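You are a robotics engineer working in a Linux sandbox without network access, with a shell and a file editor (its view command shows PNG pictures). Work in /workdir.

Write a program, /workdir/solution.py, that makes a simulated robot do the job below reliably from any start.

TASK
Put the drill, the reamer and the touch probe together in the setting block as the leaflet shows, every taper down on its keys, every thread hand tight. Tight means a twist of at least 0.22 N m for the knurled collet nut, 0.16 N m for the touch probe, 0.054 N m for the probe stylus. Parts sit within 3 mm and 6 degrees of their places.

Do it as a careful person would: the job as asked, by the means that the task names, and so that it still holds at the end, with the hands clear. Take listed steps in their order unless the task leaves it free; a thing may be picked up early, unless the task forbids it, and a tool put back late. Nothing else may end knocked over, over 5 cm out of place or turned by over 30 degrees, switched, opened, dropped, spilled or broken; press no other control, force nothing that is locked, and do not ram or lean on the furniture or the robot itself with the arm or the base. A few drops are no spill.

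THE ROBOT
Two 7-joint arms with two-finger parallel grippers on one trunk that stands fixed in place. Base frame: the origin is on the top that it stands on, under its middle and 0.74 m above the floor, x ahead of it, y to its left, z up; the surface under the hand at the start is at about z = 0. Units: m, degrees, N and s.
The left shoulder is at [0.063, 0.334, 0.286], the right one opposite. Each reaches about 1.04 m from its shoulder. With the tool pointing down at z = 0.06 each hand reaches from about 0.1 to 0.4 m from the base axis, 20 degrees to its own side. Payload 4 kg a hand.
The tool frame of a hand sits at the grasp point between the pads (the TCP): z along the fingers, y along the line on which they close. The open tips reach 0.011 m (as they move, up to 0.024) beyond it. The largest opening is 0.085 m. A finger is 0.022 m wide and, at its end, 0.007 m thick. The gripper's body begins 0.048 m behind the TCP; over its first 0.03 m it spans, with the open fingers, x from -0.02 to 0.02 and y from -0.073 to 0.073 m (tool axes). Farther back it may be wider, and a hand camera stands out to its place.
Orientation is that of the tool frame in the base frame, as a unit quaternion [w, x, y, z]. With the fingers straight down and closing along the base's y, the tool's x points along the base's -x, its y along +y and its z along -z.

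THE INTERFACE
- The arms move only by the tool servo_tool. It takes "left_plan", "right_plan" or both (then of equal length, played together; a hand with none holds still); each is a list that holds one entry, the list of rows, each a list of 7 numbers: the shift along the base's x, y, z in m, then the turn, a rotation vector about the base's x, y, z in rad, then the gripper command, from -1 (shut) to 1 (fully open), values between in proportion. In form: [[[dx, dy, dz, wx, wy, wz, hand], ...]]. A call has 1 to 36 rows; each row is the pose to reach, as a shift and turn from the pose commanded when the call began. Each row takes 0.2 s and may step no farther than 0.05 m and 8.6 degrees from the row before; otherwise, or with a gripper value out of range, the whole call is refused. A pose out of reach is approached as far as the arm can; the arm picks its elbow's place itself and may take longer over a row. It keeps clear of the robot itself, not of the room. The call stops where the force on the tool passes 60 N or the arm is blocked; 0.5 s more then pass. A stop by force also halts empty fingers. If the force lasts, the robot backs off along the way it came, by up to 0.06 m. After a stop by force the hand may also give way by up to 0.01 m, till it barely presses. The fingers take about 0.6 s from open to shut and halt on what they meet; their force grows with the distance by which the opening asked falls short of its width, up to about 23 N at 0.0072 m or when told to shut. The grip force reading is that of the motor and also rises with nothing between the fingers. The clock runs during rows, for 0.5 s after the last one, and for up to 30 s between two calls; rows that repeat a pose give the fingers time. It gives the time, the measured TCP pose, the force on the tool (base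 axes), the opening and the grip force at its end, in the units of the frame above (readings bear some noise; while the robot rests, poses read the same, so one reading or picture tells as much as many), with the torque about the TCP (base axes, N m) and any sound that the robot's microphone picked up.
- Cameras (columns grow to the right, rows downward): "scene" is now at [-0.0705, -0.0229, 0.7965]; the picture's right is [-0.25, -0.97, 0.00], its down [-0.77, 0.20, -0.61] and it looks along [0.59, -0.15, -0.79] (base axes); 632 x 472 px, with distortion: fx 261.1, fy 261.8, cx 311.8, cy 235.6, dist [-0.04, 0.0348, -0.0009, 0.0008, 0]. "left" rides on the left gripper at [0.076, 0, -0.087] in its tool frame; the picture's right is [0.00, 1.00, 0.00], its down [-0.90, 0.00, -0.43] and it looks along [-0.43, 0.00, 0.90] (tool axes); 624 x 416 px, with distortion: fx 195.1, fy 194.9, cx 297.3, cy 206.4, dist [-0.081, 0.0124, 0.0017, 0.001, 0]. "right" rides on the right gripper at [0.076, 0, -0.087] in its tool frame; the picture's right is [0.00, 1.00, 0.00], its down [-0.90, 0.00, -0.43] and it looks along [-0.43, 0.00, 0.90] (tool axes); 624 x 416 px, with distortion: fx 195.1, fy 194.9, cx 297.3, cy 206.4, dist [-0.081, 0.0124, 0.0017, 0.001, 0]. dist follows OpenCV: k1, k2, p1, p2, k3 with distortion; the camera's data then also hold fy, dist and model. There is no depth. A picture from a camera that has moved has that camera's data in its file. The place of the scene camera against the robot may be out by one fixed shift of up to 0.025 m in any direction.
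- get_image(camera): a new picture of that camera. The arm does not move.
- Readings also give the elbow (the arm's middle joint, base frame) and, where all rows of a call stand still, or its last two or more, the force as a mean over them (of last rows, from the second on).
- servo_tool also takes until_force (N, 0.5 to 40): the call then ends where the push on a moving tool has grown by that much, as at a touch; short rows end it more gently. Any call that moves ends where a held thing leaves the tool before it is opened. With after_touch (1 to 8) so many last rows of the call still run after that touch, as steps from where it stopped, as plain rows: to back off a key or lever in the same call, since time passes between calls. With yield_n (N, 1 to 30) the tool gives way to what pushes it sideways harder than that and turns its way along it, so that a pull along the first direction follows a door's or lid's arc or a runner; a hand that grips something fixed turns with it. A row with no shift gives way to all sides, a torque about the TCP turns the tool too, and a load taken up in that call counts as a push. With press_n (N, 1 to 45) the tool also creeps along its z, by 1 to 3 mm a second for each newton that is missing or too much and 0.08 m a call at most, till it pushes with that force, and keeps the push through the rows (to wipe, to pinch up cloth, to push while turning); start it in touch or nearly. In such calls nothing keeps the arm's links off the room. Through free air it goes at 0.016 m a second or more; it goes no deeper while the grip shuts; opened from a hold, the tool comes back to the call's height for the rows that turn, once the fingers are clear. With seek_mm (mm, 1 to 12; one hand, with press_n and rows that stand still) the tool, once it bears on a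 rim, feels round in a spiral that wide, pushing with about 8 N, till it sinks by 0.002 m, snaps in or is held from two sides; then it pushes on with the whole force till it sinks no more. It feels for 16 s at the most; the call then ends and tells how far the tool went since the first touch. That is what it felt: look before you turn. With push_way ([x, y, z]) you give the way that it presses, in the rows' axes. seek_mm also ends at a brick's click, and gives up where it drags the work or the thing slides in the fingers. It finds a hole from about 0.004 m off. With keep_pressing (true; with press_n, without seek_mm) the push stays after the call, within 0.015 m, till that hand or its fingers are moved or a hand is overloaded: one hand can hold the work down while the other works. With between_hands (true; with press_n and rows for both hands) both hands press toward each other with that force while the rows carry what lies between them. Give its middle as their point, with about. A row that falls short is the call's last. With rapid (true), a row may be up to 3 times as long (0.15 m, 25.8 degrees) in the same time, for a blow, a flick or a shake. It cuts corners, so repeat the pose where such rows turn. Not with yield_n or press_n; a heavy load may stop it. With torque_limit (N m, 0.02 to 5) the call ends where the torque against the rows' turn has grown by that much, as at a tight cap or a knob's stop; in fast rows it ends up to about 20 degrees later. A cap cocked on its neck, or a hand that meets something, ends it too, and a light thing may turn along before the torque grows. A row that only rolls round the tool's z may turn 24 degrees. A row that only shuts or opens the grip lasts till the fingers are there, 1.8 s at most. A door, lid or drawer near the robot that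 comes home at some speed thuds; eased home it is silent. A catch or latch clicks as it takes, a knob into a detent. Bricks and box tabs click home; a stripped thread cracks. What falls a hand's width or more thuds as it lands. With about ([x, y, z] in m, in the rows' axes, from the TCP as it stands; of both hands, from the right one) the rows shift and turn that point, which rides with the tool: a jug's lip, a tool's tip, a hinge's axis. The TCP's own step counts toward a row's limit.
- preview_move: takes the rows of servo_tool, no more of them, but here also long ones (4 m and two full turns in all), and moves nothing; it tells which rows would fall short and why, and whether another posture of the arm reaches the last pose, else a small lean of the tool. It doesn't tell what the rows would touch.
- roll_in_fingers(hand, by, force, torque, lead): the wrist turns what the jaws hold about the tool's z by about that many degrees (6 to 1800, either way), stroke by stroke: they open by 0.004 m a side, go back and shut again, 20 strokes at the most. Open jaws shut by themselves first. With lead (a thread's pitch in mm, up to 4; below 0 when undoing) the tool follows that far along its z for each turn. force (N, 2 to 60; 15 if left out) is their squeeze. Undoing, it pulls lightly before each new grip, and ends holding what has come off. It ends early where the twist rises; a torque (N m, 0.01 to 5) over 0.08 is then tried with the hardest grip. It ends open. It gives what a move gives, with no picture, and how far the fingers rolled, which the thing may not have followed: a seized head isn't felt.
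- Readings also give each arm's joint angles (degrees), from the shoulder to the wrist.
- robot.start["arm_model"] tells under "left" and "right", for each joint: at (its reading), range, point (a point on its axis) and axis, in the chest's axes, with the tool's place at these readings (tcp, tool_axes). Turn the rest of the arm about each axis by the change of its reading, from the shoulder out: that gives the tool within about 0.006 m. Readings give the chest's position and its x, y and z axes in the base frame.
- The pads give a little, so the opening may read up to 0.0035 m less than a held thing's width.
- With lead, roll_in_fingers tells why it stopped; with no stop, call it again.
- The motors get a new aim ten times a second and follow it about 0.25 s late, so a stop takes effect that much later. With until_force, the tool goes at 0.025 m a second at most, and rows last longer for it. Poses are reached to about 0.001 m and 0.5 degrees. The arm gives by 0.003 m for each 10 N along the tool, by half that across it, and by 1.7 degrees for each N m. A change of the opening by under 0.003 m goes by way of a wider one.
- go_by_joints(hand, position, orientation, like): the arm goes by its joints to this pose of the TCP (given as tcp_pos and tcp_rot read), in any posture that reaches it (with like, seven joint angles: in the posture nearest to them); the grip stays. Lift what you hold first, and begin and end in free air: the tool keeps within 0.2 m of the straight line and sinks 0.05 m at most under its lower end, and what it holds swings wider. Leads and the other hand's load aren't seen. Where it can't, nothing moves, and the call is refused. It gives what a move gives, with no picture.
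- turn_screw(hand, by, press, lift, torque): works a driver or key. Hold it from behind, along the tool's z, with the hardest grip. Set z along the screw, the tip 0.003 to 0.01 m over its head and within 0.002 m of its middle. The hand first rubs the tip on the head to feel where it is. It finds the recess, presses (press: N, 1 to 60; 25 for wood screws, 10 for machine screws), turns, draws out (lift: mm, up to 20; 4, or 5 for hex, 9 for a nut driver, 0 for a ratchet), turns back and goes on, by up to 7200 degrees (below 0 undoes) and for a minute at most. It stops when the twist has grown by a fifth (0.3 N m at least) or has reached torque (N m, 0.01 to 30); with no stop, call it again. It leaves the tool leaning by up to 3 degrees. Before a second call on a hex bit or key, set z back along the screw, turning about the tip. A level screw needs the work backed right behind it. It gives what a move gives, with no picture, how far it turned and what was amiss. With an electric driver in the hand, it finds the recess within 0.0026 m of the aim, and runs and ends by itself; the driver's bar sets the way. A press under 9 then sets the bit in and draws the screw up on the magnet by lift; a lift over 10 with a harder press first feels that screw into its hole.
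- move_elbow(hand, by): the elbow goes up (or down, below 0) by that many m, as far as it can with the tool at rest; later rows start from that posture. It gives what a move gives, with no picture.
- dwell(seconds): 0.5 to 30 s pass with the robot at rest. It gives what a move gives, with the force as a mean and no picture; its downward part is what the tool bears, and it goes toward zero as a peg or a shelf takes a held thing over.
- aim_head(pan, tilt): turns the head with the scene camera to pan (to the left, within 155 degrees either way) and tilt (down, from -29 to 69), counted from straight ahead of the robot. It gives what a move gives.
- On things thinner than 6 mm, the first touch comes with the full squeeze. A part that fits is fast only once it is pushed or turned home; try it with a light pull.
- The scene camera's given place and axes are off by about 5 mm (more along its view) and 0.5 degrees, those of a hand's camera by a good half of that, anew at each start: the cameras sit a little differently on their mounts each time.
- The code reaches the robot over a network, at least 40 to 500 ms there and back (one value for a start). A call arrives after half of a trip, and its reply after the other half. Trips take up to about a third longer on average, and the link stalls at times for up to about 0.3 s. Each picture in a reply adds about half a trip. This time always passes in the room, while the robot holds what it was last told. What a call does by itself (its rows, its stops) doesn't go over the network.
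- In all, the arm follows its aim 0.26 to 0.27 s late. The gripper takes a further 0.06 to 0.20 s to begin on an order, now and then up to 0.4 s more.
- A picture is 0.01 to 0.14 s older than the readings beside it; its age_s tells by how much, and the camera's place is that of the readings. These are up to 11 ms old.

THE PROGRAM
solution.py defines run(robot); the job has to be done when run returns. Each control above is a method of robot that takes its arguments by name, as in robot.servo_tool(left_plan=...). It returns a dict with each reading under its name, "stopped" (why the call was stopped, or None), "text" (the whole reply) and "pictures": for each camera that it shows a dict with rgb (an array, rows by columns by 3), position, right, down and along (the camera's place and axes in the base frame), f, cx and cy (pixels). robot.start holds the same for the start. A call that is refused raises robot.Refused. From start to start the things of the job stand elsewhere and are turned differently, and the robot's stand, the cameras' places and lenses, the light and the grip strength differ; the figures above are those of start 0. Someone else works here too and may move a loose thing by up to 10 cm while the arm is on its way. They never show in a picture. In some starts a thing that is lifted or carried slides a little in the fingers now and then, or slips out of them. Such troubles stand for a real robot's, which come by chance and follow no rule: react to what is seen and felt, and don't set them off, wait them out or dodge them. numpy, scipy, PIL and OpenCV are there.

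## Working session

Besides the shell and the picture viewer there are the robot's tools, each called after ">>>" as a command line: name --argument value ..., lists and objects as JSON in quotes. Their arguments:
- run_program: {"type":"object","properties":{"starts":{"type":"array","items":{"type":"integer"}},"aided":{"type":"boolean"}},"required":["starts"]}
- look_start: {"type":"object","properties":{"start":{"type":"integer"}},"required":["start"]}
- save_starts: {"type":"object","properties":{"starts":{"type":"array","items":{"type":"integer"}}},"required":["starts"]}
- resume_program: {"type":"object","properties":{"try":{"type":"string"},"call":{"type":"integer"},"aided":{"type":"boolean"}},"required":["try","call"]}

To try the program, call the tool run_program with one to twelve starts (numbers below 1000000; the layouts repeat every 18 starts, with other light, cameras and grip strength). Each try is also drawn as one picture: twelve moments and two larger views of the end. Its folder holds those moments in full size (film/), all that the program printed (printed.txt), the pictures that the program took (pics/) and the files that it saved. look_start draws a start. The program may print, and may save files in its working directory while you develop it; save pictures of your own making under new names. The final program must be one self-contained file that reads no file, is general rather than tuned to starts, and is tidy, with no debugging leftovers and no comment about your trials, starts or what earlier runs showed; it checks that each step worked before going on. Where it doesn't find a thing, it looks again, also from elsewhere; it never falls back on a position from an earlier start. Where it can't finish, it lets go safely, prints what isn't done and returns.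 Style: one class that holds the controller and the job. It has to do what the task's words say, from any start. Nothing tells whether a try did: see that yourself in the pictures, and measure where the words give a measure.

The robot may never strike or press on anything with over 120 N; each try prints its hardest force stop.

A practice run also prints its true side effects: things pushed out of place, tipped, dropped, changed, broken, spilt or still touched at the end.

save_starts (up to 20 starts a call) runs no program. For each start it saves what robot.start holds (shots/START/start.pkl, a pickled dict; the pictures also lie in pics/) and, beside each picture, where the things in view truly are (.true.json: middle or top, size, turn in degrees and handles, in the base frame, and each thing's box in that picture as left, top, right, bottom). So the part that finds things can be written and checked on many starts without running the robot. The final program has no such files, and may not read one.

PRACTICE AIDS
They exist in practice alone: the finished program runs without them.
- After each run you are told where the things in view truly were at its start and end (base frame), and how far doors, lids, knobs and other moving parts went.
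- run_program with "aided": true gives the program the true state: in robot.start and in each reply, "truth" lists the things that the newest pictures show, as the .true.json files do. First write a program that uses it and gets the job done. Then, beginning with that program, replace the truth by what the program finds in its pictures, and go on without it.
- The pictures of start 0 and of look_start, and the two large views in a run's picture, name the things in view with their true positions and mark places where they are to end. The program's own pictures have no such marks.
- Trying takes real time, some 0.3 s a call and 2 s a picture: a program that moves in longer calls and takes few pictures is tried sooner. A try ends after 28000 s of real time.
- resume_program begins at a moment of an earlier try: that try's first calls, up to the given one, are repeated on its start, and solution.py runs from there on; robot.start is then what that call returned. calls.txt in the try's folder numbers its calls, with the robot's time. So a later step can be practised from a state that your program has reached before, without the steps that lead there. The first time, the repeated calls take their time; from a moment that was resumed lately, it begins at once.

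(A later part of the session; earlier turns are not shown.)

```bash
cd /workdir/dev; tail -n 14 g_job.py; cat h_run.txt; cat f_sight.py
```

```text
    def work_through(self):
        """Does the steps of the leaflet in their order, gets the hands clear and tells how it went."""
        trouble = self.persist(self.explore, self.loose, 3)
        for step in STEPS:
            if not trouble:
                trouble = self.persist(partial(self.advance, step), lambda: not self.open_items(step), 14 + 10 * len(step))
        stuck = self.persist(self.withdraw, lambda: True, 4)
        if trouble:
            left = [f"{kind} on socket {socket + 1}" for step in STEPS for kind, socket in self.open_items(step)]
            print(f"Not done ({trouble}): {', '.join(left)}.")
        else:
            print("All parts are seated and the threads are tight.")
        if stuck:
            print(f"The hands are not clear ({stuck}).")


def run(robot):
    Job(robot).work_through()

    def use(self, hand):
        """Makes room for one hand to work."""
        self.park(OTHER[hand])
        self.active = hand

    # ------------------------------------------------------------ taking pictures

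    def view_of(self, camera, picture):
        view = make_view(picture)
        view.camera = camera
        mount(view, self.mounts[camera])
        robot = self.trunk[:3]
        for hand in HANDS:
            solids = self.arm_solids(hand)
            robot = robot + (solids[:3] + gripper_solids(*self.pose(hand), self.gap(hand)) if hand == camera else solids)
        view.hidden = cover(view, robot)
        paint(view, self.work, self.things(["unknown"]))
        return view

    def snap(self, camera):
        return self.view_of(camera, self.call("get_image", camera=camera)["pictures"][camera])

    def look(self, hand, point, distance, slant, others=(), without=()):
        """Takes a picture of a point, at a slant and from another side than other views; a list of it, or empty."""
        rot = np.array([turn(UP, azimuth) @ turn(Y, tilt) @ DOWN @ turn(UP, roll) for tilt in (0, 20, 35, 50)
                        for azimuth in range(0, 360, 30) for roll in ((0, 90, 180, 270) if tilt else (0,))])
        rays = rot @ unit(np.array([-0.15, 0, 1]))
        beams = point - rays[:, None] * np.linspace(0.02, distance, 16)[:, None]
        gap = clearance(np.pad(beams, ((0, 0), (0, 0), (0, 1))), self.things(without) + self.trunk)
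        cost = 5 * ramp(gap, 0.02, 0) + np.abs(angle_between(rays, -UP) - slant) / 15
        for view in others:
            cost += 3 * ramp(angle_between(rays, point - view.eye), 50, 10) + (1 + rot[:, :, 1] @ view.axes[0]) / 2
        for far in (distance, 1.5 * distance):
            chains = [(p[None], r[None]) for p, r in zip(point - far * rays - rot @ CAMERA, rot)]
            best = self.choose(hand, chains, cost, self.things(), 0.015)
            if best:
                self.travel(hand, best.first)
                return [self.snap(hand)]
        return []

    def survey(self, hand, grid, need, count, height):
        """Takes the pictures from a height that show most of the places in need of it; lessens that need."""
        views = []
        spots = ground_grid(self.work, self.places["block"][1], 0.6, 0.4, 0.1).reshape(-1, 3) + height * UP
        rot = np.array([turn(UP, yaw) @ DOWN for yaw in range(0, 360, 45)] * len(spots))
        eyes = np.repeat(spots, 8, 0)
        local = np.einsum("nij,nmi->nmj", rot, grid - eyes[:, None])
        ahead, aside = -local[..., 0] / local[..., 2], np.abs(local[..., 1]) / local[..., 2]
        shown = ramp(ahead, -0.36, -0.25) * ramp(ahead, 0.65, 0.5) * ramp(aside, 1.35, 0.7)
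        taken = np.zeros(len(eyes))
        for _ in range(count):
            gain = shown @ need
            cost = taken - 8 * gain / max(gain.max(), 1e-6)
            some = np.argsort(cost)[:400]
            chains = [(p[None], r[None]) for p, r in zip(eyes[some] - rot[some] @ CAMERA, rot[some])]
            best = self.choose(hand, chains, cost[some], self.things(), 0.012)
            if best is None:
                break
            self.travel(hand, best.first)
            views.append(self.snap(hand))
            index = some[best.index]
            clear = np.float32((1 - views[-1].hidden) * (1 - cover(views[-1], self.screens(["unknown"]), 0)))
            need *= 1 - 0.6 * shown[index] * seen_at(views[-1], clear, grid + 0.02 * UP)
            taken += 3 * ramp(norm(eyes - eyes[index]), 0.2, 0)
        return views

    # ------------------------------------------------------------ the block and the things round it

    def put(self, name, values):
        """Notes where a fixture stands."""
        pos, rot = at_height(values, 0), spin(UP, values[2])
        self.places[name] = pos, rot
        self.fixtures[name] = fixture_solids(name, pos, rot)
        if name == "block":
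            self.work = pos
            self.walls = [box(pos + (WALL + 0.485) * rot[:, 1], rot, (3, 0.5, 3))]

    def place(self, name):
        pos, rot = self.places[name]
        return np.array([pos[0], pos[1], np.arctan2(rot[1, 0], rot[0, 0])])

    def socket(self, index, height):
        return self.work + SOCKETS[index] * self.places["block"][1][:, 0] + height * UP

    def spot(self, views, colour, height, reach):
        """Places on the bench, and which of them are within a reach of where a colour shows at a height."""
        grid = ground_grid(self.work, np.eye(3), 0.8, 0.8, 0.004)
        seen = np.max([seen_at(view, colour_map(view, colour), grid + height * UP) for view in views], 0)
        return grid[::3, ::3], ndimage.maximum_filter(seen, int(reach / 0.002) | 1)[::3, ::3] > 0.4

    def find_block(self, views):
        """Looks for the block anywhere; its back is where the pegboard shows."""
        unmask(views, [])
        grid, keys = self.spot(views, ORANGE, 0.084, 0.11)
        plate = self.spot(views, TEAL, 0.012, 0.024)[1]
        values, score = max((find_fixture("block", [view], grid[keys & plate], np.radians(np.arange(0, 180, 7.5)))
                             for view in views), key=lambda fit: fit[1])
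        print("block", score)  # DEBUG
        if score < 0.3:
            return False
        pos, rot = at_height(values, 0), spin(UP, values[2])
        wall = ground_grid(pos + 0.25 * UP, rot[:, [0, 2]], 0.5, 0.12, 0.04)
        sides = [sum(seen_at(view, colour_map(view, TEAL), wall + side * WALL * rot[:, 1]).mean() for view in views)
                 for side in (1, -1)]
        if max(sides) < 0.1 + 2 * min(sides):
            return False
        self.put("block", values + (0, 0, np.pi * np.argmax(sides)))
        return True

    def find_fixtures(self, views, reach=None, lead=-1.0):
        """Finds the carrier, the leaflet and the board: anywhere, or near where they were if they fit better by a lead."""
        for name, turns in (("carrier", 90), ("leaflet", 45), ("board", 90)):
            unmask(views, [s for other in self.places if other != name for s in self.fixtures[other][1:]])
            pos, rot = self.places["block"]
            grid, yaw = ground_grid(pos, rot, 0.65, 0.36, 0.018), self.place("block")[2]
            if reach is not None and name in self.places:
                grid, yaw, turns = ground_grid(*self.places[name], reach, reach, 0.018), self.place(name)[2], 30
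            values, score = find_fixture(name, views, grid.reshape(-1, 3), yaw + np.radians(np.arange(-turns, turns, 10)))
            print(name, values, score)  # DEBUG
            before = fixture_score(name, views, self.place(name)[None], 1)[0] if name in self.places else 0
            if score > max(0.42, before + lead):
                self.put(name, values)

    def calibrate(self, views):
        """Finds how the hand cameras really sit on their mounts, from where they show the sockets and the cups."""
        def landmarks(values):
            return [(kind, at_height(place, 0) + spin(UP, place[2]) @ offset)
                    for name, place in zip(names, values[12:].reshape(-1, 3)) for kind, offset in LANDMARKS[name]]

        def misses(values):
            points, out = landmarks(values), [values[:12] / np.tile(np.repeat([0.003, 0.005], 3), 2) * 0.3]
            for view, index, pixel in marks:
                mount(view, values[:12].reshape(2, 6)[HANDS.index(view.camera)])
                out.append(project(view, points[index][1])[0] - pixel)
            return np.concatenate(out + [(values[12:] - start[12:]) * 5])

        names = [name for name in LANDMARKS if name in self.places]
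        values = start = np.concatenate([self.mounts[hand] for hand in HANDS] + [self.place(name) for name in names])
        unmask(views, self.fixtures.get("leaflet", []))
        for spread, levels in ((0.004, (2, 1, 1, 0, 0, 0, 0)), (0.0015, (1, 0, 0, 0, 0, 0))):
            marks = []
            for view, (index, (kind, top)) in product(views, enumerate(landmarks(values))):
                foot, distance = at_height(top, 0), norm(view.eye - top)
                if distance < 0.5 and in_sight(kind, view, foot, UP) > 0.85:
                    foot = fit_part(kind, [view], foot, UP, shifts((X, Y), spread), levels)[0]
                    if judge(kind, [view], foot, UP, 0.01) > 0.12:
                        marks.append((view, index, project(view, at_height(foot, top[2]))[0]))
            values = least_squares(misses, values, loss="soft_l1", f_scale=0.4, x_scale=0.003).x
            print("calibration", len(marks), np.sqrt(np.mean(misses(values) ** 2)), values[:12] * 1000)  # DEBUG
            self.mounts.update(zip(HANDS, values[:12].reshape(2, 6)))
            for view in views:
                mount(view, self.mounts[view.camera])
        if len(marks) < 6:
            raise Setback("the sockets were not seen well enough")
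        for name, place in zip(names, values[12:].reshape(-1, 3)):
            self.put(name, place)

    def explore(self):
        """Finds the block and all things round it, and sets the cameras right."""
        views = [self.snap(camera) for camera in ("scene", *HANDS)]
        for pan in (0, -35, 35, -70, 70, None):
            if self.find_block(views):
                break
            if pan is None:
                raise Setback("the setting block was not found")
            self.call("aim_head", pan=pan, tilt=50)
            views.append(self.snap("scene"))
        pos, rot = self.places["block"]
        self.fixtures["unknown"] = [box(pos + 0.135 * UP, rot, (1.5, 1.5, 0.135))]
        for hand in HANDS:
            self.shift(hand, max(0, 0.33 - self.pose(hand)[0][2]) * UP)
        grid = ground_grid(pos, rot, 0.55, 0.34, 0.05).reshape(-1, 3)
        need = 1 + 2 * ramp(norm(grid - pos), 0.3, 0.1)
        views = [view for view in views if view.camera in HANDS]
        for hand in sorted(HANDS, key=lambda hand: norm(self.pose(hand)[0] - pos)):
            self.use(hand)
            for _ in range(3):
                if len(self.places) < 4:
                    views += self.survey(hand, grid, need, 2, 0.4)
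                    unmask(views, [])
                    near = ground_grid(pos, rot, 0.05, 0.04, 0.01).reshape(-1, 3)
                    self.put("block", find_fixture("block", views, near, self.place("block")[2:])[0])
                    self.find_fixtures(views)
            if "leaflet" in self.places:
                self.fixtures.pop("unknown", None)
                views += self.survey(hand, grid, need, 4, 0.29)
                close = self.look(hand, self.socket(1, 0.08), 0.19, 15, [], ["block"])
                views += close + self.look(hand, self.socket(1, 0.08), 0.19, 15, close, ["block"])
        self.fixtures.pop("unknown", None)
        self.calibrate(views)
        self.find_fixtures(views, 0.036)
        self.find_parts(views, self.work, 0.55, 0.33)

    # ------------------------------------------------------------ finding the parts

    def plates(self):
        return [self.fixtures[name][0] for name in self.places if name != "leaflet"]

    def ground(self, points):
        """The height of the bench or of the plate that lies on it."""
        height = np.zeros(np.shape(points)[:-1])
        for _, centre, rot, half in self.plates():
            height = np.maximum(height, 2 * half[2] * (np.abs((points - centre) @ rot) < half)[..., :2].all(-1))
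        return height

    def resting(self, kind, middles, axes):
        """The height of the middle of a part that rests on the bench or on the plates."""
        steps = section(kind)[0] - middle_of(kind)
        return (self.ground(middles[:, None] + steps[:, None] * axes[:, None]) + sags(kind, axes)).max(-1)

    def fit_loose(self, kind, views, pos, axis, levels):
        """Refines the pose of a part that stands or lies about; it most likely rests in one of its usual ways."""
        def unlikely(p, a):
            middles = p + middle_of(kind) * a
            air, over = middles[:, 2] - sags(kind, a).max(-1), middles[:, 2] - self.resting(kind, middles, a)
            lean = np.abs(np.degrees(np.arcsin(a[:, 2:])) - RESTS[kind]).min(-1)
            return 40 * np.maximum(-air, 0) + 0.012 * (ramp(np.minimum(air, np.abs(over)), 0, 0.002) + ramp(lean, 1, 4))

        if upright(axis):
            return fit_part(kind, views, pos, axis, shifts((X, Y), 0.002), levels)
        return fit_part(kind, views, pos, axis, shifts((X, Y, UP), 0.002) + leans(across(axis), 0.05), levels, unlikely)

    def screens(self, without=()):
        """What may hide a part: all that stands up from the bench."""
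        plates = self.plates()
        return [solid for solid in self.things(without) if not any(solid is plate for plate in plates)]

    def focus(self, views, without=()):
        """Masks all that is known in the views, but for some parts."""
        unmask(views, self.screens(without), self.plates())

    def belief(self, kind, pos):
        """What the sight of a part counts for at a place; less each time the fingers have found none there."""
        return 0.75 ** sum(other == kind and norm(place - pos) < 0.02 for other, place in self.fumbles)

    def search(self, kind, views, middle, half_x, half_y):
        """The best poses for a kind of part that is loose in an area, as (score, position, axis)."""
        def polished(pos, axis, levels):
            fit = self.fit_loose(kind, views, *((pos, axis) if upright(axis) else slide(kind, views, pos, axis)), levels)
            return judge(kind, views, *fit) * has_room(kind, *fit, solids) * self.belief(kind, fit[0]), *fit

        large = kind in HOLDERS
        solids, found = self.things() + self.trunk[:1], []
        grid = ground_grid(at_height(middle, 0), self.places["block"][1], half_x, half_y, 0.008 if large else 0.005)
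        edges = bustle(views, grid + (self.ground(grid)[..., None] + HULLS[kind][:, 2].max()) * UP)
        grid = grid[(edges > 0.08) & (ndimage.maximum_filter(edges, 5) > 0.14)]
        grid = grid[clearance(np.c_[grid + 0.028 * UP, np.zeros(len(grid))][:, None], solids) > 0.002]
        grid = grid[(grid - self.work) @ self.places["block"][1][:, 1] < WALL]
        for rise in RESTS[kind] if len(grid) else ():
            axes = turn(UP, [0] if abs(rise) == 90 else np.arange(0, 360, 12)) @ turn(Y, -rise) @ X
            axis, middles = np.tile(axes, (len(grid), 1)), np.repeat(grid, len(axes), 0)
            middles[:, 2] = self.resting(kind, middles, axis)
            pos = middles - middle_of(kind) * axis
            scores = merit(part_sums(kind, views, pos, axis, 2 if large else 1, 48), 1, 0.4)
            found += [polished(row[:3], row[3:], (1, 1, 1, 0, 0))
                      for row in peaks(np.c_[pos, axis], scores, (0.02, 0.02, 1, 0.6, 0.6, 1), 5)]
        found.sort(key=lambda fit: -fit[0])
        found += [polished(*fit[1:], (1, 1, 1, 0, 0, 0, 0, 0, 0)) for fit in found[:5]]
        return sorted(found, key=lambda fit: -fit[0])

    def find_tools(self, views):
        """Looks for the missing tools in the holes of the board."""
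        self.focus(views)
        pos, rot = self.places["board"]
        fits = []
        for part, y in product(self.parts, HOLES):
            if part.pos is None and part.kind in HOLE_FLOORS:
                start, shape = pos + y * rot[:, 1] + HOLE_FLOORS[part.kind] * UP, "sunk " + part.kind
                fit = fit_part(shape, views, start, UP, shifts((X, Y), 0.002), (1, 1, 0, 0, 0, 0))[0]
                fits.append((judge(shape, views, fit, UP) * self.belief(part.kind, fit), part, fit))
        for score, part, fit in sorted(fits, key=lambda fit: -fit[0]):
            print("   hole", part.kind, round(score, 2), fit)  # DEBUG
            if part.pos is None and score > LEAST[part.kind] and has_room(part.kind, fit, UP, self.screens()):
                part.pos, part.axis = fit, UP

    def find_parts(self, views, middle, half_x, half_y):
        """Looks for the missing parts in an area."""
        if "board" in self.places:
            self.find_tools(views)
        for kind in RESTS:
            missing = [part for part in self.parts if part.kind == kind and part.pos is None]
            if missing:
                self.focus(views)
                for score, pos, axis in self.search(kind, views, middle, half_x, half_y):
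                    if missing and score > LEAST[kind] and has_room(kind, pos, axis, self.things()):
                        part = missing.pop()
                        part.pos, part.axis = pos, axis
                        print("   found", kind, round(score, 2), self.miss(part))  # DEBUG

    def lose(self, part, last):
        part.pos, part.last = None, last
        self.unseat(part)

    def unseat(self, part):
        part.socket, part.tight, part.done, part.tries, part.rolled = None, False, False, 0, 0

    def loose(self):
        return [part for part in self.parts if part.pos is not None and part.socket is None]

    def sweep(self, middle, half_x, half_y, count, hands, height):
        """Surveys an area, checks the things that should be there and looks for the missing ones."""
        grid, views = ground_grid(at_height(middle, 0), self.places["block"][1], half_x, half_y, 0.05).reshape(-1, 3), []
        need = np.ones(len(grid))
        for hand in hands:
            self.use(hand)
            self.fingers(hand, FULL_OPENING)
            views += self.survey(hand, grid, need, count, height)
        if views:
            self.find_fixtures(views, 0.126, 0.25)
            self.review(views, self.loose())
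            self.find_parts(views, middle, half_x, half_y)

    def hunt(self, part, sockets):
        """Looks for a missing part: round where it last was, on some sockets, then all over the bench with both hands."""
        last, part.last = part.last, None
        if last is not None:
            self.sweep(last, 0.16, 0.16, 4, [self.active], 0.27)
        for half_x, half_y, count in ((0.55, 0.33, 6), (0.8, 0.45, 8)):
            for socket in sockets:
                if part.pos is None:
                    part.socket = socket
                    self.measure(self.active, part)
            if part.pos is None and sockets:
                self.sweep(self.work, half_x, half_y, count, [self.active, OTHER[self.active]], 0.3)
        part.last = None

    def shape(self, part):
        in_board = part.kind in HOLE_FLOORS and upright(part.axis) and part.pos is not None and part.pos[2] > 0.002
        return "sunk " + part.kind if in_board or part.socket is not None else part.kind

    def refit(self, part, views):
        """The pose of a loose part after some views, and its score there."""
        self.focus(views, [part])
        fit = self.fit_loose(self.shape(part), views, part.pos, part.axis, (1, 1, 1, 0, 0, 0, 0, 0, 0))
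        return *fit, judge(self.shape(part), views, *fit, 0.4)

    def review(self, views, parts):
        """Counts as missing the parts whose places the views show well, but without them."""
        for part in parts:
            self.focus(views, [part])
            if sum(in_sight(self.shape(part), view, part.pos, part.axis) for view in views if norm(view.eye - part.pos) < 0.4) > 1.4:
                score = self.refit(part, views)[2]
                print("   review", part.kind, round(score, 2))  # DEBUG
                if score < 0.7 * LEAST[part.kind]:
                    self.lose(part, part.pos)

    def observe(self, hand, part):
        """Looks at a loose part from close by and notes its pose; it may have been moved or be lost by then."""
        middle, before = part.pos + middle_of(part.kind) * part.axis, part.axis
        distance, views = 0.19 if part.kind in HOLDERS else 0.17, []
        for _ in range(2):
            views += self.look(hand, middle, distance, 30 if part.kind in HOLE_FLOORS else 22, views, [part])
        if not views:
            raise Setback(f"the {hand} camera cannot get near the {part.kind}")
        self.review(views, [other for other in self.loose() if other is not part and norm(other.pos - middle) < 0.15])
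        pos, axis, score = self.refit(part, views)
        if self.shape(part) == part.kind:
            self.lose(part, middle)
            self.focus(views)
            fits = [(judge(part.kind, views, pos, axis) * self.belief(part.kind, pos), pos, axis)]
            score, pos, axis = max(fits + self.search(part.kind, views, middle, 0.03, 0.03), key=lambda fit: fit[0])
        else:
            score *= self.belief(part.kind, pos)
        part.pos, part.axis = pos, axis
        print("   observed", part.kind, round(score, 2), self.miss(part))  # DEBUG
        if score < LEAST[part.kind]:
            self.lose(part, middle)
        if any(other.pos is None for other in self.parts):
            self.find_parts(views, middle, 0.13, 0.13)
        there = part.pos is not None and norm(part.pos + middle_of(part.kind) * part.axis - middle) < 0.03
        return views if there and part.axis @ before > 0.7 else []

    def measure(self, hand, part):
        """Looks at a part on its socket and notes how high it stands there, or that it is missing."""
        seat, shape, views = SEATS[part.kind], self.shape(part), []
        stack = [other for other in self.parts if other.socket == part.socket]
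        heights = np.arange(seat.home - 0.003, seat.entered + 0.02, 0.0005)
        poses = np.array([self.socket(part.socket, height) for height in heights])
        for _ in range(3):
            views += self.look(hand, poses[0] + (SUNK[part.kind] + 0.015) * UP, 0.16, 50, views, stack + ["block"])
            unmask(views, [])
            scores = merit(part_sums(shape, views, poses, np.tile(UP, (len(poses), 1)), 0, 240, (poses[0], UP)), 0.4, 0.25)
            print("   measured", part.kind, round(scores.max(), 2), round(heights[np.argmax(scores)], 4), self.miss(part, poses[np.argmax(scores)]))  # DEBUG
            if len(views) > 1 and scores.max() * self.belief(part.kind, poses[np.argmax(scores)]) > 0.7 * LEAST[part.kind]:
                part.pos, part.axis = poses[np.argmax(scores)], UP
                return
        self.lose(part, poses[0])
```

```bash
cd /workdir/dev; cat d_vision.py
```

```text
# ---------------------------------------------------------------- pictures

BLURS = (0.0, 1.3, 2.8)
STREAKS = 10


def ramp(value, low, high):
    return np.clip((value - low) / (high - low), 0, 1)


def make_view(picture):
    """An undistorted picture with its map of edge directions."""
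    height, width = picture["rgb"].shape[:2]
    lens = np.array([[picture["f"], 0, picture["cx"]], [0, picture.get("fy", picture["f"]), picture["cy"]], [0, 0, 1]])
    source = cv2.initUndistortRectifyMap(lens, np.array(picture.get("dist", np.zeros(5)), float), None, lens,
                                         (width, height), cv2.CV_32FC1)
    rgb = cv2.remap(np.float32(picture["rgb"]), *source, cv2.INTER_CUBIC, borderMode=cv2.BORDER_REPLICATE).clip(0, 255)
    soft = cv2.GaussianBlur(rgb, (0, 0), 0.6)
    gx, gy = cv2.Scharr(soft, cv2.CV_32F, 1, 0), cv2.Scharr(soft, cv2.CV_32F, 0, 1)
    xx, yy, xy = (gx * gx).sum(-1), (gy * gy).sum(-1), (gx * gy).sum(-1)
    floor = 12 * np.percentile(xx + yy, 40) + 3 * (0.6 * np.median(rgb[:height // 2])) ** 2
    shading = cv2.morphologyEx(cv2.blur(xx + yy, (3, 3)), cv2.MORPH_OPEN, np.ones((9, 9)))
    scale = cv2.dilate(xx + yy, np.ones((5, 5))) + np.float32(floor) + 4 * np.minimum(shading, np.float32(2 * floor))
    edges = np.dstack([(xx - yy) / scale, 2 * xy / scale])
    view = Thing(rgb=rgb, lens=lens, size=(width, height), hidden=np.zeros((height, width), np.uint8),
                 told=(np.array(picture["position"], float),
                       Rotation.from_matrix([picture["right"], picture["down"], picture["along"]]).as_matrix()),
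                 edges=edges)
    mount(view, np.zeros(6))
    return view


def mount(view, error):
    """Sets the camera's place from the told one and the shift and turn of its mount."""
    eye, axes = view.told
    view.eye, view.axes = eye + error[:3] @ axes, from_rotvec(error[3:]) @ axes
    view.matrix = view.lens @ view.axes


def project(view, points):
    """Pixels and depths of points."""
    p = (points - view.eye) @ view.matrix.T
    return p[..., :2] / np.maximum(p[..., 2:], 1e-3), p[..., 2]


def sample(image, u, v):
    u, v = np.atleast_2d(np.float32(u), np.float32(v))
    return cv2.remap(image, u, v, cv2.INTER_LINEAR)


def cover(view, solids, grow=2):
    """A mask of the pixels that solids take up."""
    mask = np.zeros(view.size[::-1], np.uint8)
    ring = np.linspace(0, 2 * np.pi, 16, endpoint=False)[:, None]
    for kind, centre, frame, half in solids:
        steps = np.linspace(-1, 1, 2 if norm(half) < 0.03 else 9)
        if kind == "box":
            points = centre + (np.stack(np.meshgrid(steps, steps, steps), -1).reshape(-1, 3) * half) @ frame.T
        else:
            a, b = across(frame)
            points = centre + half[0] * (np.cos(ring) * a + np.sin(ring) * b) + steps[:, None, None] * half[1] * frame
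        pixels, depth = project(view, points.reshape(-1, 3))
        if np.sum(depth > 0.012) > 2:
            cv2.fillConvexPoly(mask, cv2.convexHull(np.int32(pixels[depth > 0.012].round().clip(-9999, 9999))), 1)
    return cv2.dilate(mask, np.ones((2 * grow + 1, 2 * grow + 1))) if grow else mask


def gripper_solids(pos, rot, opening):
    """The fingers and the palm, as far as the hand's own camera sees them."""
    tip, half = tip_reach(opening), opening / 2
    solids = [box(pos + rot @ (0, 0, -0.087), rot, (0.021, 0.045, 0.036))]
    for side in (-1, 1):
        knuckle = np.array([0, side * (half + 0.012), tip - 0.047])
        solids.append(box(pos + rot @ (0, side * (half + 0.006), tip - 0.02), rot, (0.0125, 0.0075, 0.0215)))
        for root, thick in (((0, side * 0.012, -0.085), 0.02), ((0, side * 0.05, -0.1), 0.017)):
            a, b = knuckle + (0, side * (0.02 - thick) * 4, 0), np.array(root)
            solids.append(box(pos + rot @ (a + b) / 2, rot @ swing(UP, unit(a - b)), (thick, 0.008, norm(a - b) / 2 + 0.008)))
    return solids


def paint(view, middle, solids):
    """Maps of the colours of the job, judged against the bare table round a spot."""
    grid = np.stack(np.meshgrid(np.linspace(-0.3, 0.3, 61), np.linspace(-0.3, 0.3, 61), [0]), -1).reshape(-1, 3) + middle
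    pixels, depth = project(view, grid)
    bare = (sample(np.float32((1 - view.hidden) * (1 - cover(view, solids))), *pixels.T)[0] > 0.99) & (depth > 0.03)
    tones = sample(view.rgb, *pixels.T)[0][bare] if bare.sum() > 30 else view.rgb[view.hidden == 0]
    grey = np.ptp(tones, axis=-1) < 0.25 * tones.max(-1)
    view.table = np.median(tones[grey] if grey.any() else tones, 0)
    red, green, blue = np.log((cv2.GaussianBlur(view.rgb, (0, 0), 0.5) + 8) / (view.table + 8)).transpose(2, 0, 1)
    level, warm, yellow = (red + green + blue) / 3, red - green, green - blue
    plain = ramp(np.hypot(warm, yellow), 0.35, 0.2)
    black = ramp(level, -0.4, -0.7) * ramp(np.hypot(warm, yellow), 0.45, 0.25)
    white = ramp(level / max(np.percentile(level, 99.5), 0.1), 0.3, 0.75) * plain
    view.colours = np.float32(np.vstack([
        black, white, ramp(warm, 0.25, 0.5) * ramp(yellow, 0.35, 0.2),
        ramp(warm, 0.15, 0.4) * ramp(yellow, 0.15, 0.35), ramp(yellow, 0.25, 0.55) * ramp(warm, 0.5, 0.35),
        ramp(warm, -0.1, -0.25), (1 - black) * plain]))


def unmask(views, solids, plates=()):
    """Opens the views for matching wherever neither the robot, nor these solids, nor the rims of plates are seen."""
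    for view in views:
        view.open = np.float32((1 - view.hidden) * (1 - cover(view, solids, 1)))
        view.tints = view.colours.copy()
        for _, centre, rot, half in plates:
            top = cover(view, [box(centre + half[2] * UP, rot, half * (1, 1, 0) - (0.002, 0.002, 0))], 0)
            whole = cover(view, [box(centre, rot, half)], 2)
            view.open *= 1 - whole + cv2.erode(top, np.ones((3, 3)))
            black = view.tints[:view.size[1]]
            black[top > 0] = np.minimum(black[top > 0], 0.35)
        view.open[:2], view.open[-2:], view.open[:, :2], view.open[:, -2:] = 0, 0, 0, 0
        edges = view.edges * view.open[..., None]
        view.maps = [np.dstack([cv2.GaussianBlur(edges, (0, 0), s) * np.float32(np.hypot(1, s)) if s else edges, view.open])
                     for s in BLURS]


# ---------------------------------------------------------------- patterns: edge points and colour spots of a thing

@lru_cache(None)
def section(kind):
    """The profile of a round thing in m, and a raster of its inside."""
    profile = np.array(PROFILES[kind.removeprefix("sunk ")], float)
    raster = np.zeros((700, 140), np.uint8)
    cv2.fillPoly(raster, [np.int32(np.round((profile[:, 1::-1] + (0, 70)) * 4))], 1)
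    return profile[:, 0] * MM, profile[:, 1] * MM, profile[:, 2].astype(int), cv2.erode(raster, np.ones((3, 3)))


def two_groups(lengthwise):
    return np.float32(np.c_[lengthwise, ~lengthwise] / len(lengthwise))


def middle_of(kind):
    h = section(kind)[0]
    return (h.min() + h.max()) / 2


@lru_cache(None)
def round_pattern(kind, angle, distance, count):
    """What a round thing on the z axis shows to an eye in the xz plane; a "sunk" one lacks its hidden end."""
    h, r, colour, raster = section(kind)
    eye = distance * np.array([np.sin(np.radians(angle)), 0, np.cos(np.radians(angle))]) + middle_of(kind) * UP
    dh, dr = np.roll(h, -1) - h, np.roll(r, -1) - r
    length = np.hypot(dh, dr)
    phi = np.linspace(-np.pi, np.pi, 72, endpoint=False)
    out, round_about = np.stack([np.cos(phi), np.sin(phi), 0 * phi], -1), np.stack([-np.sin(phi), np.cos(phi), 0 * phi], -1)
    edges, spots, lowest = [], [], SUNK[kind[5:]] if kind.startswith("sunk ") else -1
    for i in range(len(h)):
        rim = r[i] * out + h[i] * UP
        normals = [(dh[k] * out - dr[k] * UP) / length[k] for k in (i - 1, i)]
        facing = [np.sum(n * (eye - rim), -1) > 0 for n in normals]
        crease = 1.0 if colour[i - 1] != colour[i] else 0.5 * ramp(angle_between(*[n[0] for n in normals]), 20, 60)
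        weight = np.where(facing[0] != facing[1], 1.0, crease * facing[0])
        edges.append(np.c_[rim, round_about, weight * r[i] * phi[37]])
        shares = (np.arange(int(length[i] / 0.002) + 1) + 0.5) / (int(length[i] / 0.002) + 1)
        for s in shares:
            hs, rs, piece = h[i] + s * dh[i], r[i] + s * dr[i], length[i] / len(shares)
            ring = rs * out + hs * UP
            slant = np.sum(normals[1] * unit(eye - ring), -1)
            spots.append(np.c_[ring, np.full(72, colour[i]), rs * piece * np.maximum(slant - 0.15, 0)])
            if colour[i] == STEEL and dh[i] > 0.02:
                along = (dr[i] * out + dh[i] * UP) / length[i]
                edges.append(np.c_[ring, along, STREAKS * rs * piece * np.maximum(slant - 0.15, 0)])
            graze = (rs + dr[i] / dh[i] * (eye[2] - hs)) / max(eye[0], 1e-6) if dh[i] > 0 and rs > 0 else 2
            for side in (-1, 1) if abs(graze) < 1 else ():
                radial = np.array([graze, side * np.sqrt(1 - graze ** 2), 0])
                edges.append([[*(rs * radial + hs * UP), *((dr[i] * radial + dh[i] * UP) / length[i]), piece]])

    def thinned(rows, number):
        rows = rows[(rows[:, -1] > 0) & (rows[:, 2] > lowest)]
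        ray = rows[:, None, :3] + unit(eye - rows[:, None, :3]) * np.linspace(0.04, 1, 50)[:, None] ** 2 * 0.11
        inside = sample(raster, np.hypot(ray[..., 0], ray[..., 1]) * 4000, ray[..., 2] * 4000 + 280)
        rows = rows[~inside.any(-1)]
        total = np.cumsum(rows[:, -1])
        return rows[np.searchsorted(total, (np.arange(number) + 0.5) / number * total[-1])]

    edges = np.concatenate(edges)
    edges[:, 6] *= norm(np.cross(edges[:, 3:6], unit(eye - edges[:, :3])))
    edges, spots = thinned(edges, count), thinned(np.concatenate(spots), count // 2 + 1)
    steel = spots[:, 3] == STEEL
    return Thing(points=edges[:, :3], tangents=edges[:, 3:6], spots=spots[:, :3], colours=spots[:, 3],
                 gains=np.where(steel, 0.5, 2.0), bases=np.where(steel, -0.4, -0.8),
                 groups=two_groups(np.abs(edges[:, 5]) > 0.01))


def flat_pattern(lines, patches):
    """A pattern from straight edges (from, to, count) and patches (centre, half sizes, counts, colour, sign)."""
    points = np.concatenate([np.linspace(a, b, n + 2)[1:-1] for a, b, n in lines])
    tangents = np.concatenate([np.tile(unit(np.subtract(b, a)), (n, 1)) for a, b, n in lines])
    rows = []
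    for centre, half, counts, colour, sign in patches:
        steps = [(np.arange(n) + 0.5) / n * 2 - 1 for n in counts]
        rows += [(*(centre + np.multiply(half, s)), colour, sign) for s in product(*steps)]
    rows = np.array(rows)
    return Thing(points=points, tangents=tangents, spots=rows[:, :3], colours=rows[:, 3], gains=2 * rows[:, 4],
                 bases=-np.maximum(rows[:, 4], 0), groups=two_groups(np.abs(tangents[:, 0]) > 0.7))


def rectangle(x, y, z, counts):
    corners = [(-x, -y, z), (x, -y, z), (x, y, z), (-x, y, z)]
    return [(corners[i], corners[(i + 1) % 4], counts[i % 2]) for i in range(4)]


def circle(x, y, z, radius, count):
    corners = [(x + radius * np.cos(a), y + radius * np.sin(a), z) for a in np.linspace(0, 2 * np.pi, count + 1)]
    return [(a, b, 1) for a, b in zip(corners, corners[1:])]


def surround(x, y, counts, colour):
    return ([((0, s * y, 0), (x, 0, 0), (counts[0], 1, 1), colour, -1) for s in (-1, 1)]
            + [((s * x, 0, 0), (0, y, 0), (1, counts[1], 1), colour, -1) for s in (-1, 1)])


def on_leaflet(x, s):
    return np.array([x, -0.023, 0.1325]) + s * LEAFLET[:, 2]


PATTERNS = {
    "block": flat_pattern(
        rectangle(0.15, 0.04, 0.012, (14, 4)) + [line for x in SOCKETS for line in circle(x, 0, 0.078, 0.017, 12)],
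        [((x, 0, 0.012), (0.012, 0.045, 0), (2, 4, 1), TEAL, 1) for x in (-0.138, -0.05, 0.05, 0.138)]
        + [((x + s * 0.022, 0, 0.084), (0, 0.006, 0), (1, 3, 1), ORANGE, 1) for x in SOCKETS for s in (-1, 1)]
        + surround(0.165, 0.055, (10, 3), TEAL)),
    "carrier": flat_pattern(
        rectangle(0.05, 0.115, 0.008, (6, 12)),
        [((0.021 * np.cos(a), y + 0.021 * np.sin(a), 0.074), (0, 0, 0), (1, 1, 1), RED, 1) for y in CUPS for a in np.arange(12) * 0.524]
        + [((0, 0, 0.008), (0.08, 0.115, 0), (2, 8, 1), BLACK, 1)] + surround(0.062, 0.128, (3, 6), BLACK)),
    "board": flat_pattern(
        rectangle(0.05, 0.09, 0.022, (8, 16)),
        [((0, 0, 0.022), (0.052, 0.094, 0), (4, 8, 1), WHITE, 1)] + surround(0.068, 0.108, (6, 10), WHITE)),
    "leaflet": flat_pattern(
        [(on_leaflet(*a), on_leaflet(*b), 16) for a, b in (((-0.21, -0.151), (0.21, -0.151)), ((0.21, -0.151), (0.21, 0.151)),
                                                        ((0.21, 0.151), (-0.21, 0.151)), ((-0.21, 0.151), (-0.21, -0.151)))],
        [(on_leaflet(0, s), (0.21, 0, 0), (10, 1, 1), WHITE, 1) for s in np.linspace(-0.135, 0.135, 7)]
        + [(on_leaflet(x, s), (0, 0, 0), (1, 1, 1), WHITE, -1) for x in (-0.235, 0.235) for s in np.linspace(-0.13, 0.13, 7)]
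        + [((0, -0.115, 0), (0.21, 0, 0), (12, 1, 1), WHITE, -1)]),
}


def match(view, pattern, pos, frames, level):
    """For many poses: how well lengthwise edges, cross edges and colours agree, then how much of each is in view."""
    turned = np.float32(view.matrix @ frames).transpose(1, 0, 2)
    origin = np.float32((pos - view.eye) @ view.matrix.T).T[..., None]
    u, v, w = turned @ np.float32(np.concatenate([pattern.points, pattern.spots]).T) + origin
    w = np.maximum(w, np.float32(0.005))
    u, v, n = u / w, v / w, len(pattern.points)
    found = sample(view.maps[level], u, v)
    du, dv, dw = turned @ np.float32(pattern.tangents.T)
    du, dv = du - u[:, :n] * dw, dv - v[:, :n] * dw
    edge = (found[:, :n, 0] * (dv * dv - du * du) - found[:, :n, 1] * 2 * du * dv) / (du * du + dv * dv + 1e-6)
    seen = found[:, n:, 2]
    colour = sample(view.tints, u[:, n:], v[:, n:] + pattern.colours * view.size[1]) * pattern.gains + pattern.bases
    return np.c_[edge @ pattern.groups, (colour * seen).mean(-1), found[:, :n, 2] @ pattern.groups, seen.mean(-1)]


def match_round(view, kind, pos, axis, level, count, about=None):
    """The same for poses of a round thing; with about, one pose's pattern serves for all."""
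    sight = view.eye - pos - middle_of(kind) * axis
    side = unit(np.cross(axis, sight) + 1e-9)
    frames = np.stack([np.cross(side, axis), side, axis], -1)
    if about is None:
        keys = np.c_[np.round(angle_between(axis, sight) / 12) * 12, np.full(len(pos), 0.4)]
    else:
        sight = view.eye - about[0] - middle_of(kind) * about[1]
        keys = np.tile((np.round(angle_between(about[1], sight) / 4) * 4, np.exp(np.round(np.log(norm(sight)) * 2) / 2)), (len(pos), 1))
    sums = np.zeros((len(pos), 6))
    for angle in np.unique(keys[:, 0]):
        rows = np.flatnonzero(keys[:, 0] == angle)
        for some in np.array_split(rows, len(rows) // 4000 + 1):
            sums[some] = match(view, round_pattern(kind, angle, keys[0, 1], count), pos[some], frames[some], level)
    return sums


def climb(score, start, spread, levels, tries=90):
    """Searches round a start for the values with the best score, in ever smaller steps."""
    random = np.random.default_rng(1)
    mean, root = np.array(start, float), np.diag(np.array(spread, float))
    for level in levels:
        steps = random.normal(size=(tries // 2, len(mean))) @ root.T
        steps = np.concatenate([steps, -steps])
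        best = steps[np.argsort(-score(mean + steps, level))[:tries // 7]]
        mean = mean + best.mean(0)
        root = np.linalg.cholesky(0.5 * best.T @ best / len(best) + 0.5 * np.cov(best.T) + 0.04 * root @ root.T)
    return mean


def peaks(values, scores, apart, most):
    """The best rows of values that differ from each other by more than apart in some column."""
    order, kept = np.argsort(-scores)[:3000], []
    while len(order) and len(kept) < most:
        kept.append(values[order[0]])
        order = order[(np.abs(values[order] - kept[-1]) > apart).any(-1)]
    return kept


def ground_grid(middle, rot, half_x, half_y, step):
    x, y = np.meshgrid(np.arange(-half_x, half_x + step / 2, step), np.arange(-half_y, half_y + step / 2, step))
    return middle + x[..., None] * rot[:, 0] + y[..., None] * rot[:, 1]


def seen_at(view, image, points):
    """The values of one of a view's maps at points of the room."""
    pixels, depth = project(view, points)
    return (sample(image, pixels[..., 0], pixels[..., 1]) * (depth > 0.02)).reshape(points.shape[:-1])


def colour_map(view, colour):
    return view.colours[colour * view.size[1]:(colour + 1) * view.size[1]] * view.open


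def merit(sums, doubt, tint):
    """Edges and colours as one score. What is hardly in view scores low, and so do edges that all run one way."""
    along, cross, colour, seen_along, seen_cross, seen = sums.T
    edges = seen_along + seen_cross + doubt
    return (along + cross - np.abs(along * seen_cross - cross * seen_along) / edges) / edges + tint * colour / (seen + doubt)


def fixture_score(name, views, values, level):
    """How well a fixture fits the views at each (x, y, turn)."""
    sums = 0
    for view in views:
        sums = sums + np.concatenate([match(view, PATTERNS[name], some * (1, 1, 0), spin(UP, some[:, 2]), level)
                                      for some in np.array_split(values, len(values) // 3000 + 1)])
    return merit(sums, 0.2 * np.sqrt(len(views)), 1)


def find_fixture(name, views, places, turns):
    """The best (x, y, turn) of a fixture among places and turns, and its score."""
    values = np.array([(x, y, a) for x, y, _ in places for a in turns])
    if not len(values):
        return None, 0
    scores = fixture_score(name, views, values, 2)
    fits = np.array([climb(partial(fixture_score, name, views), start, (0.008, 0.008, 0.05), (2, 2, 2, 1, 1, 1, 0, 0))
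                     for start in peaks(values, scores, (0.03, 0.03, 0.3), 4)])
    scores = fixture_score(name, views, fits, 1)
    return fits[np.argmax(scores)], scores.max()


def sags(kind, axis):
    """How far below its middle each rim of a round thing reaches when its axis points one way or another."""
    h, r = section(kind)[:2]
    rise = np.asarray(axis)[..., 2:]
    return r * np.sqrt(np.maximum(1 - rise ** 2, 0)) - (h - middle_of(kind)) * rise


def bustle(views, points):
    """How rich in edges the views are at some points."""
    edges, seen = np.sum([[seen_at(view, cv2.GaussianBlur(image, (0, 0), 2.5), points)
                           for image in (norm(view.maps[0][..., :2]), view.open)] for view in views], 0)
    return edges / (seen + 0.15 * np.sqrt(len(views)))


def part_sums(kind, views, pos, axis, level, count, about=None):
    """Matches poses of a part in several views; near views weigh more."""
    sums = np.zeros((len(pos), 6))
    for view in views:
        weight = 1 if about is None else np.clip(0.3 / norm(view.eye - about[0]), 0.3, 2) ** 2
        sums += weight * match_round(view, kind, pos, axis, level, count, about)
    return sums


def judge(kind, views, pos, axis, doubt=1.0):
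    """The score of one pose of a part."""
    return merit(part_sums(kind, views, pos[None], axis[None], 0, 160, (pos, axis)), doubt, 0.25)[0]


def in_sight(kind, view, pos, axis):
    """The share of a part that a view would show."""
    return match_round(view, kind, pos[None], axis[None], 0, 160, (pos, axis))[0, 3:5].sum()


def fit_part(kind, views, pos, axis, freedoms, levels, penalty=None):
    """Refines a pose; each freedom is a shift of the middle and a change of the axis, of the size to be expected."""
    freedoms, middle = np.array(freedoms, float), middle_of(kind)
    views = [view for view in views if in_sight(kind, view, pos, axis) > 0.05]

    def poses(values):
        change = values @ freedoms
        axes = unit(axis + change[..., 3:])
        return pos + middle * (axis - axes) + change[..., :3], axes

    def score(values, level):
        sums = part_sums(kind, views, *poses(values), level, 160, poses(values.mean(0)))
        cost = 0.0005 * np.sum(values ** 2, -1) + (penalty(*poses(values)) if penalty else 0)
        return merit(sums, 0.5, 0.12 + 0.15 * level) - cost

    return poses(climb(score, np.zeros(len(freedoms)), np.ones(len(freedoms)), levels, 28 * len(freedoms)))


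def slide(kind, views, pos, axis):
    """The best of the poses near that of a lying part, mostly along its length."""
    side = across(axis)[0]
    rises = [0] + [rise - np.degrees(np.arcsin(axis[2])) for rise in RESTS[kind] if abs(rise) < 90]
    steps = np.array(list(product(np.linspace(-1, 1, 13), np.linspace(-0.004, 0.004, 5), np.linspace(-10, 10, 5), set(np.round(rises)))))
    axes = turn(UP, steps[:, 2]) @ turn(side, -steps[:, 3]) @ axis
    places = (pos + middle_of(kind) * (axis - axes) + steps[:, 1:2] * side + (sags(kind, axes).max(-1) - sags(kind, axis).max())[:, None] * UP
              + steps[:, :1] * np.cross(side, UP) * 0.14 * np.ptp(section(kind)[0]))
    best = np.argmax(merit(part_sums(kind, views, places, axes, 1, 100, (pos, axis)), 0.5, 0.25))
    return places[best], axes[best]


def shifts(directions, size):
    return [(*(size * d), 0, 0, 0) for d in directions]


def leans(directions, size):
    return [(0, 0, 0, *(size * d)) for d in directions]


def streakiness(kind, views, pos, axis):
    """How much the look of a drill or a reamer changes along what should be its plain shank."""
    heights, angles = np.arange(0.005, 0.0415, 0.001), np.radians(np.linspace(-50, 50, 9))[:, None]
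    change, seen = 0, 1e-6
    for view in views:
        side = unit(np.cross(axis, view.eye - pos))
        ring = HULLS[kind][0, 2] * (np.cos(angles) * np.cross(side, axis) + np.sin(angles) * side)
        points = pos + heights[:, None, None] * axis + ring
        tones, visible = seen_at(view, np.log(view.rgb.mean(-1) + 30), points), seen_at(view, view.open, points)
        weight = visible[4:] * visible[:-4] * norm(np.cross(axis, unit(view.eye - pos))) ** 2 / norm(view.eye - pos) ** 2
        change, seen = change + np.sum(weight * (tones[4:] - tones[:-4]) ** 2), seen + np.sum(weight)
    return np.sqrt(change / seen)
```

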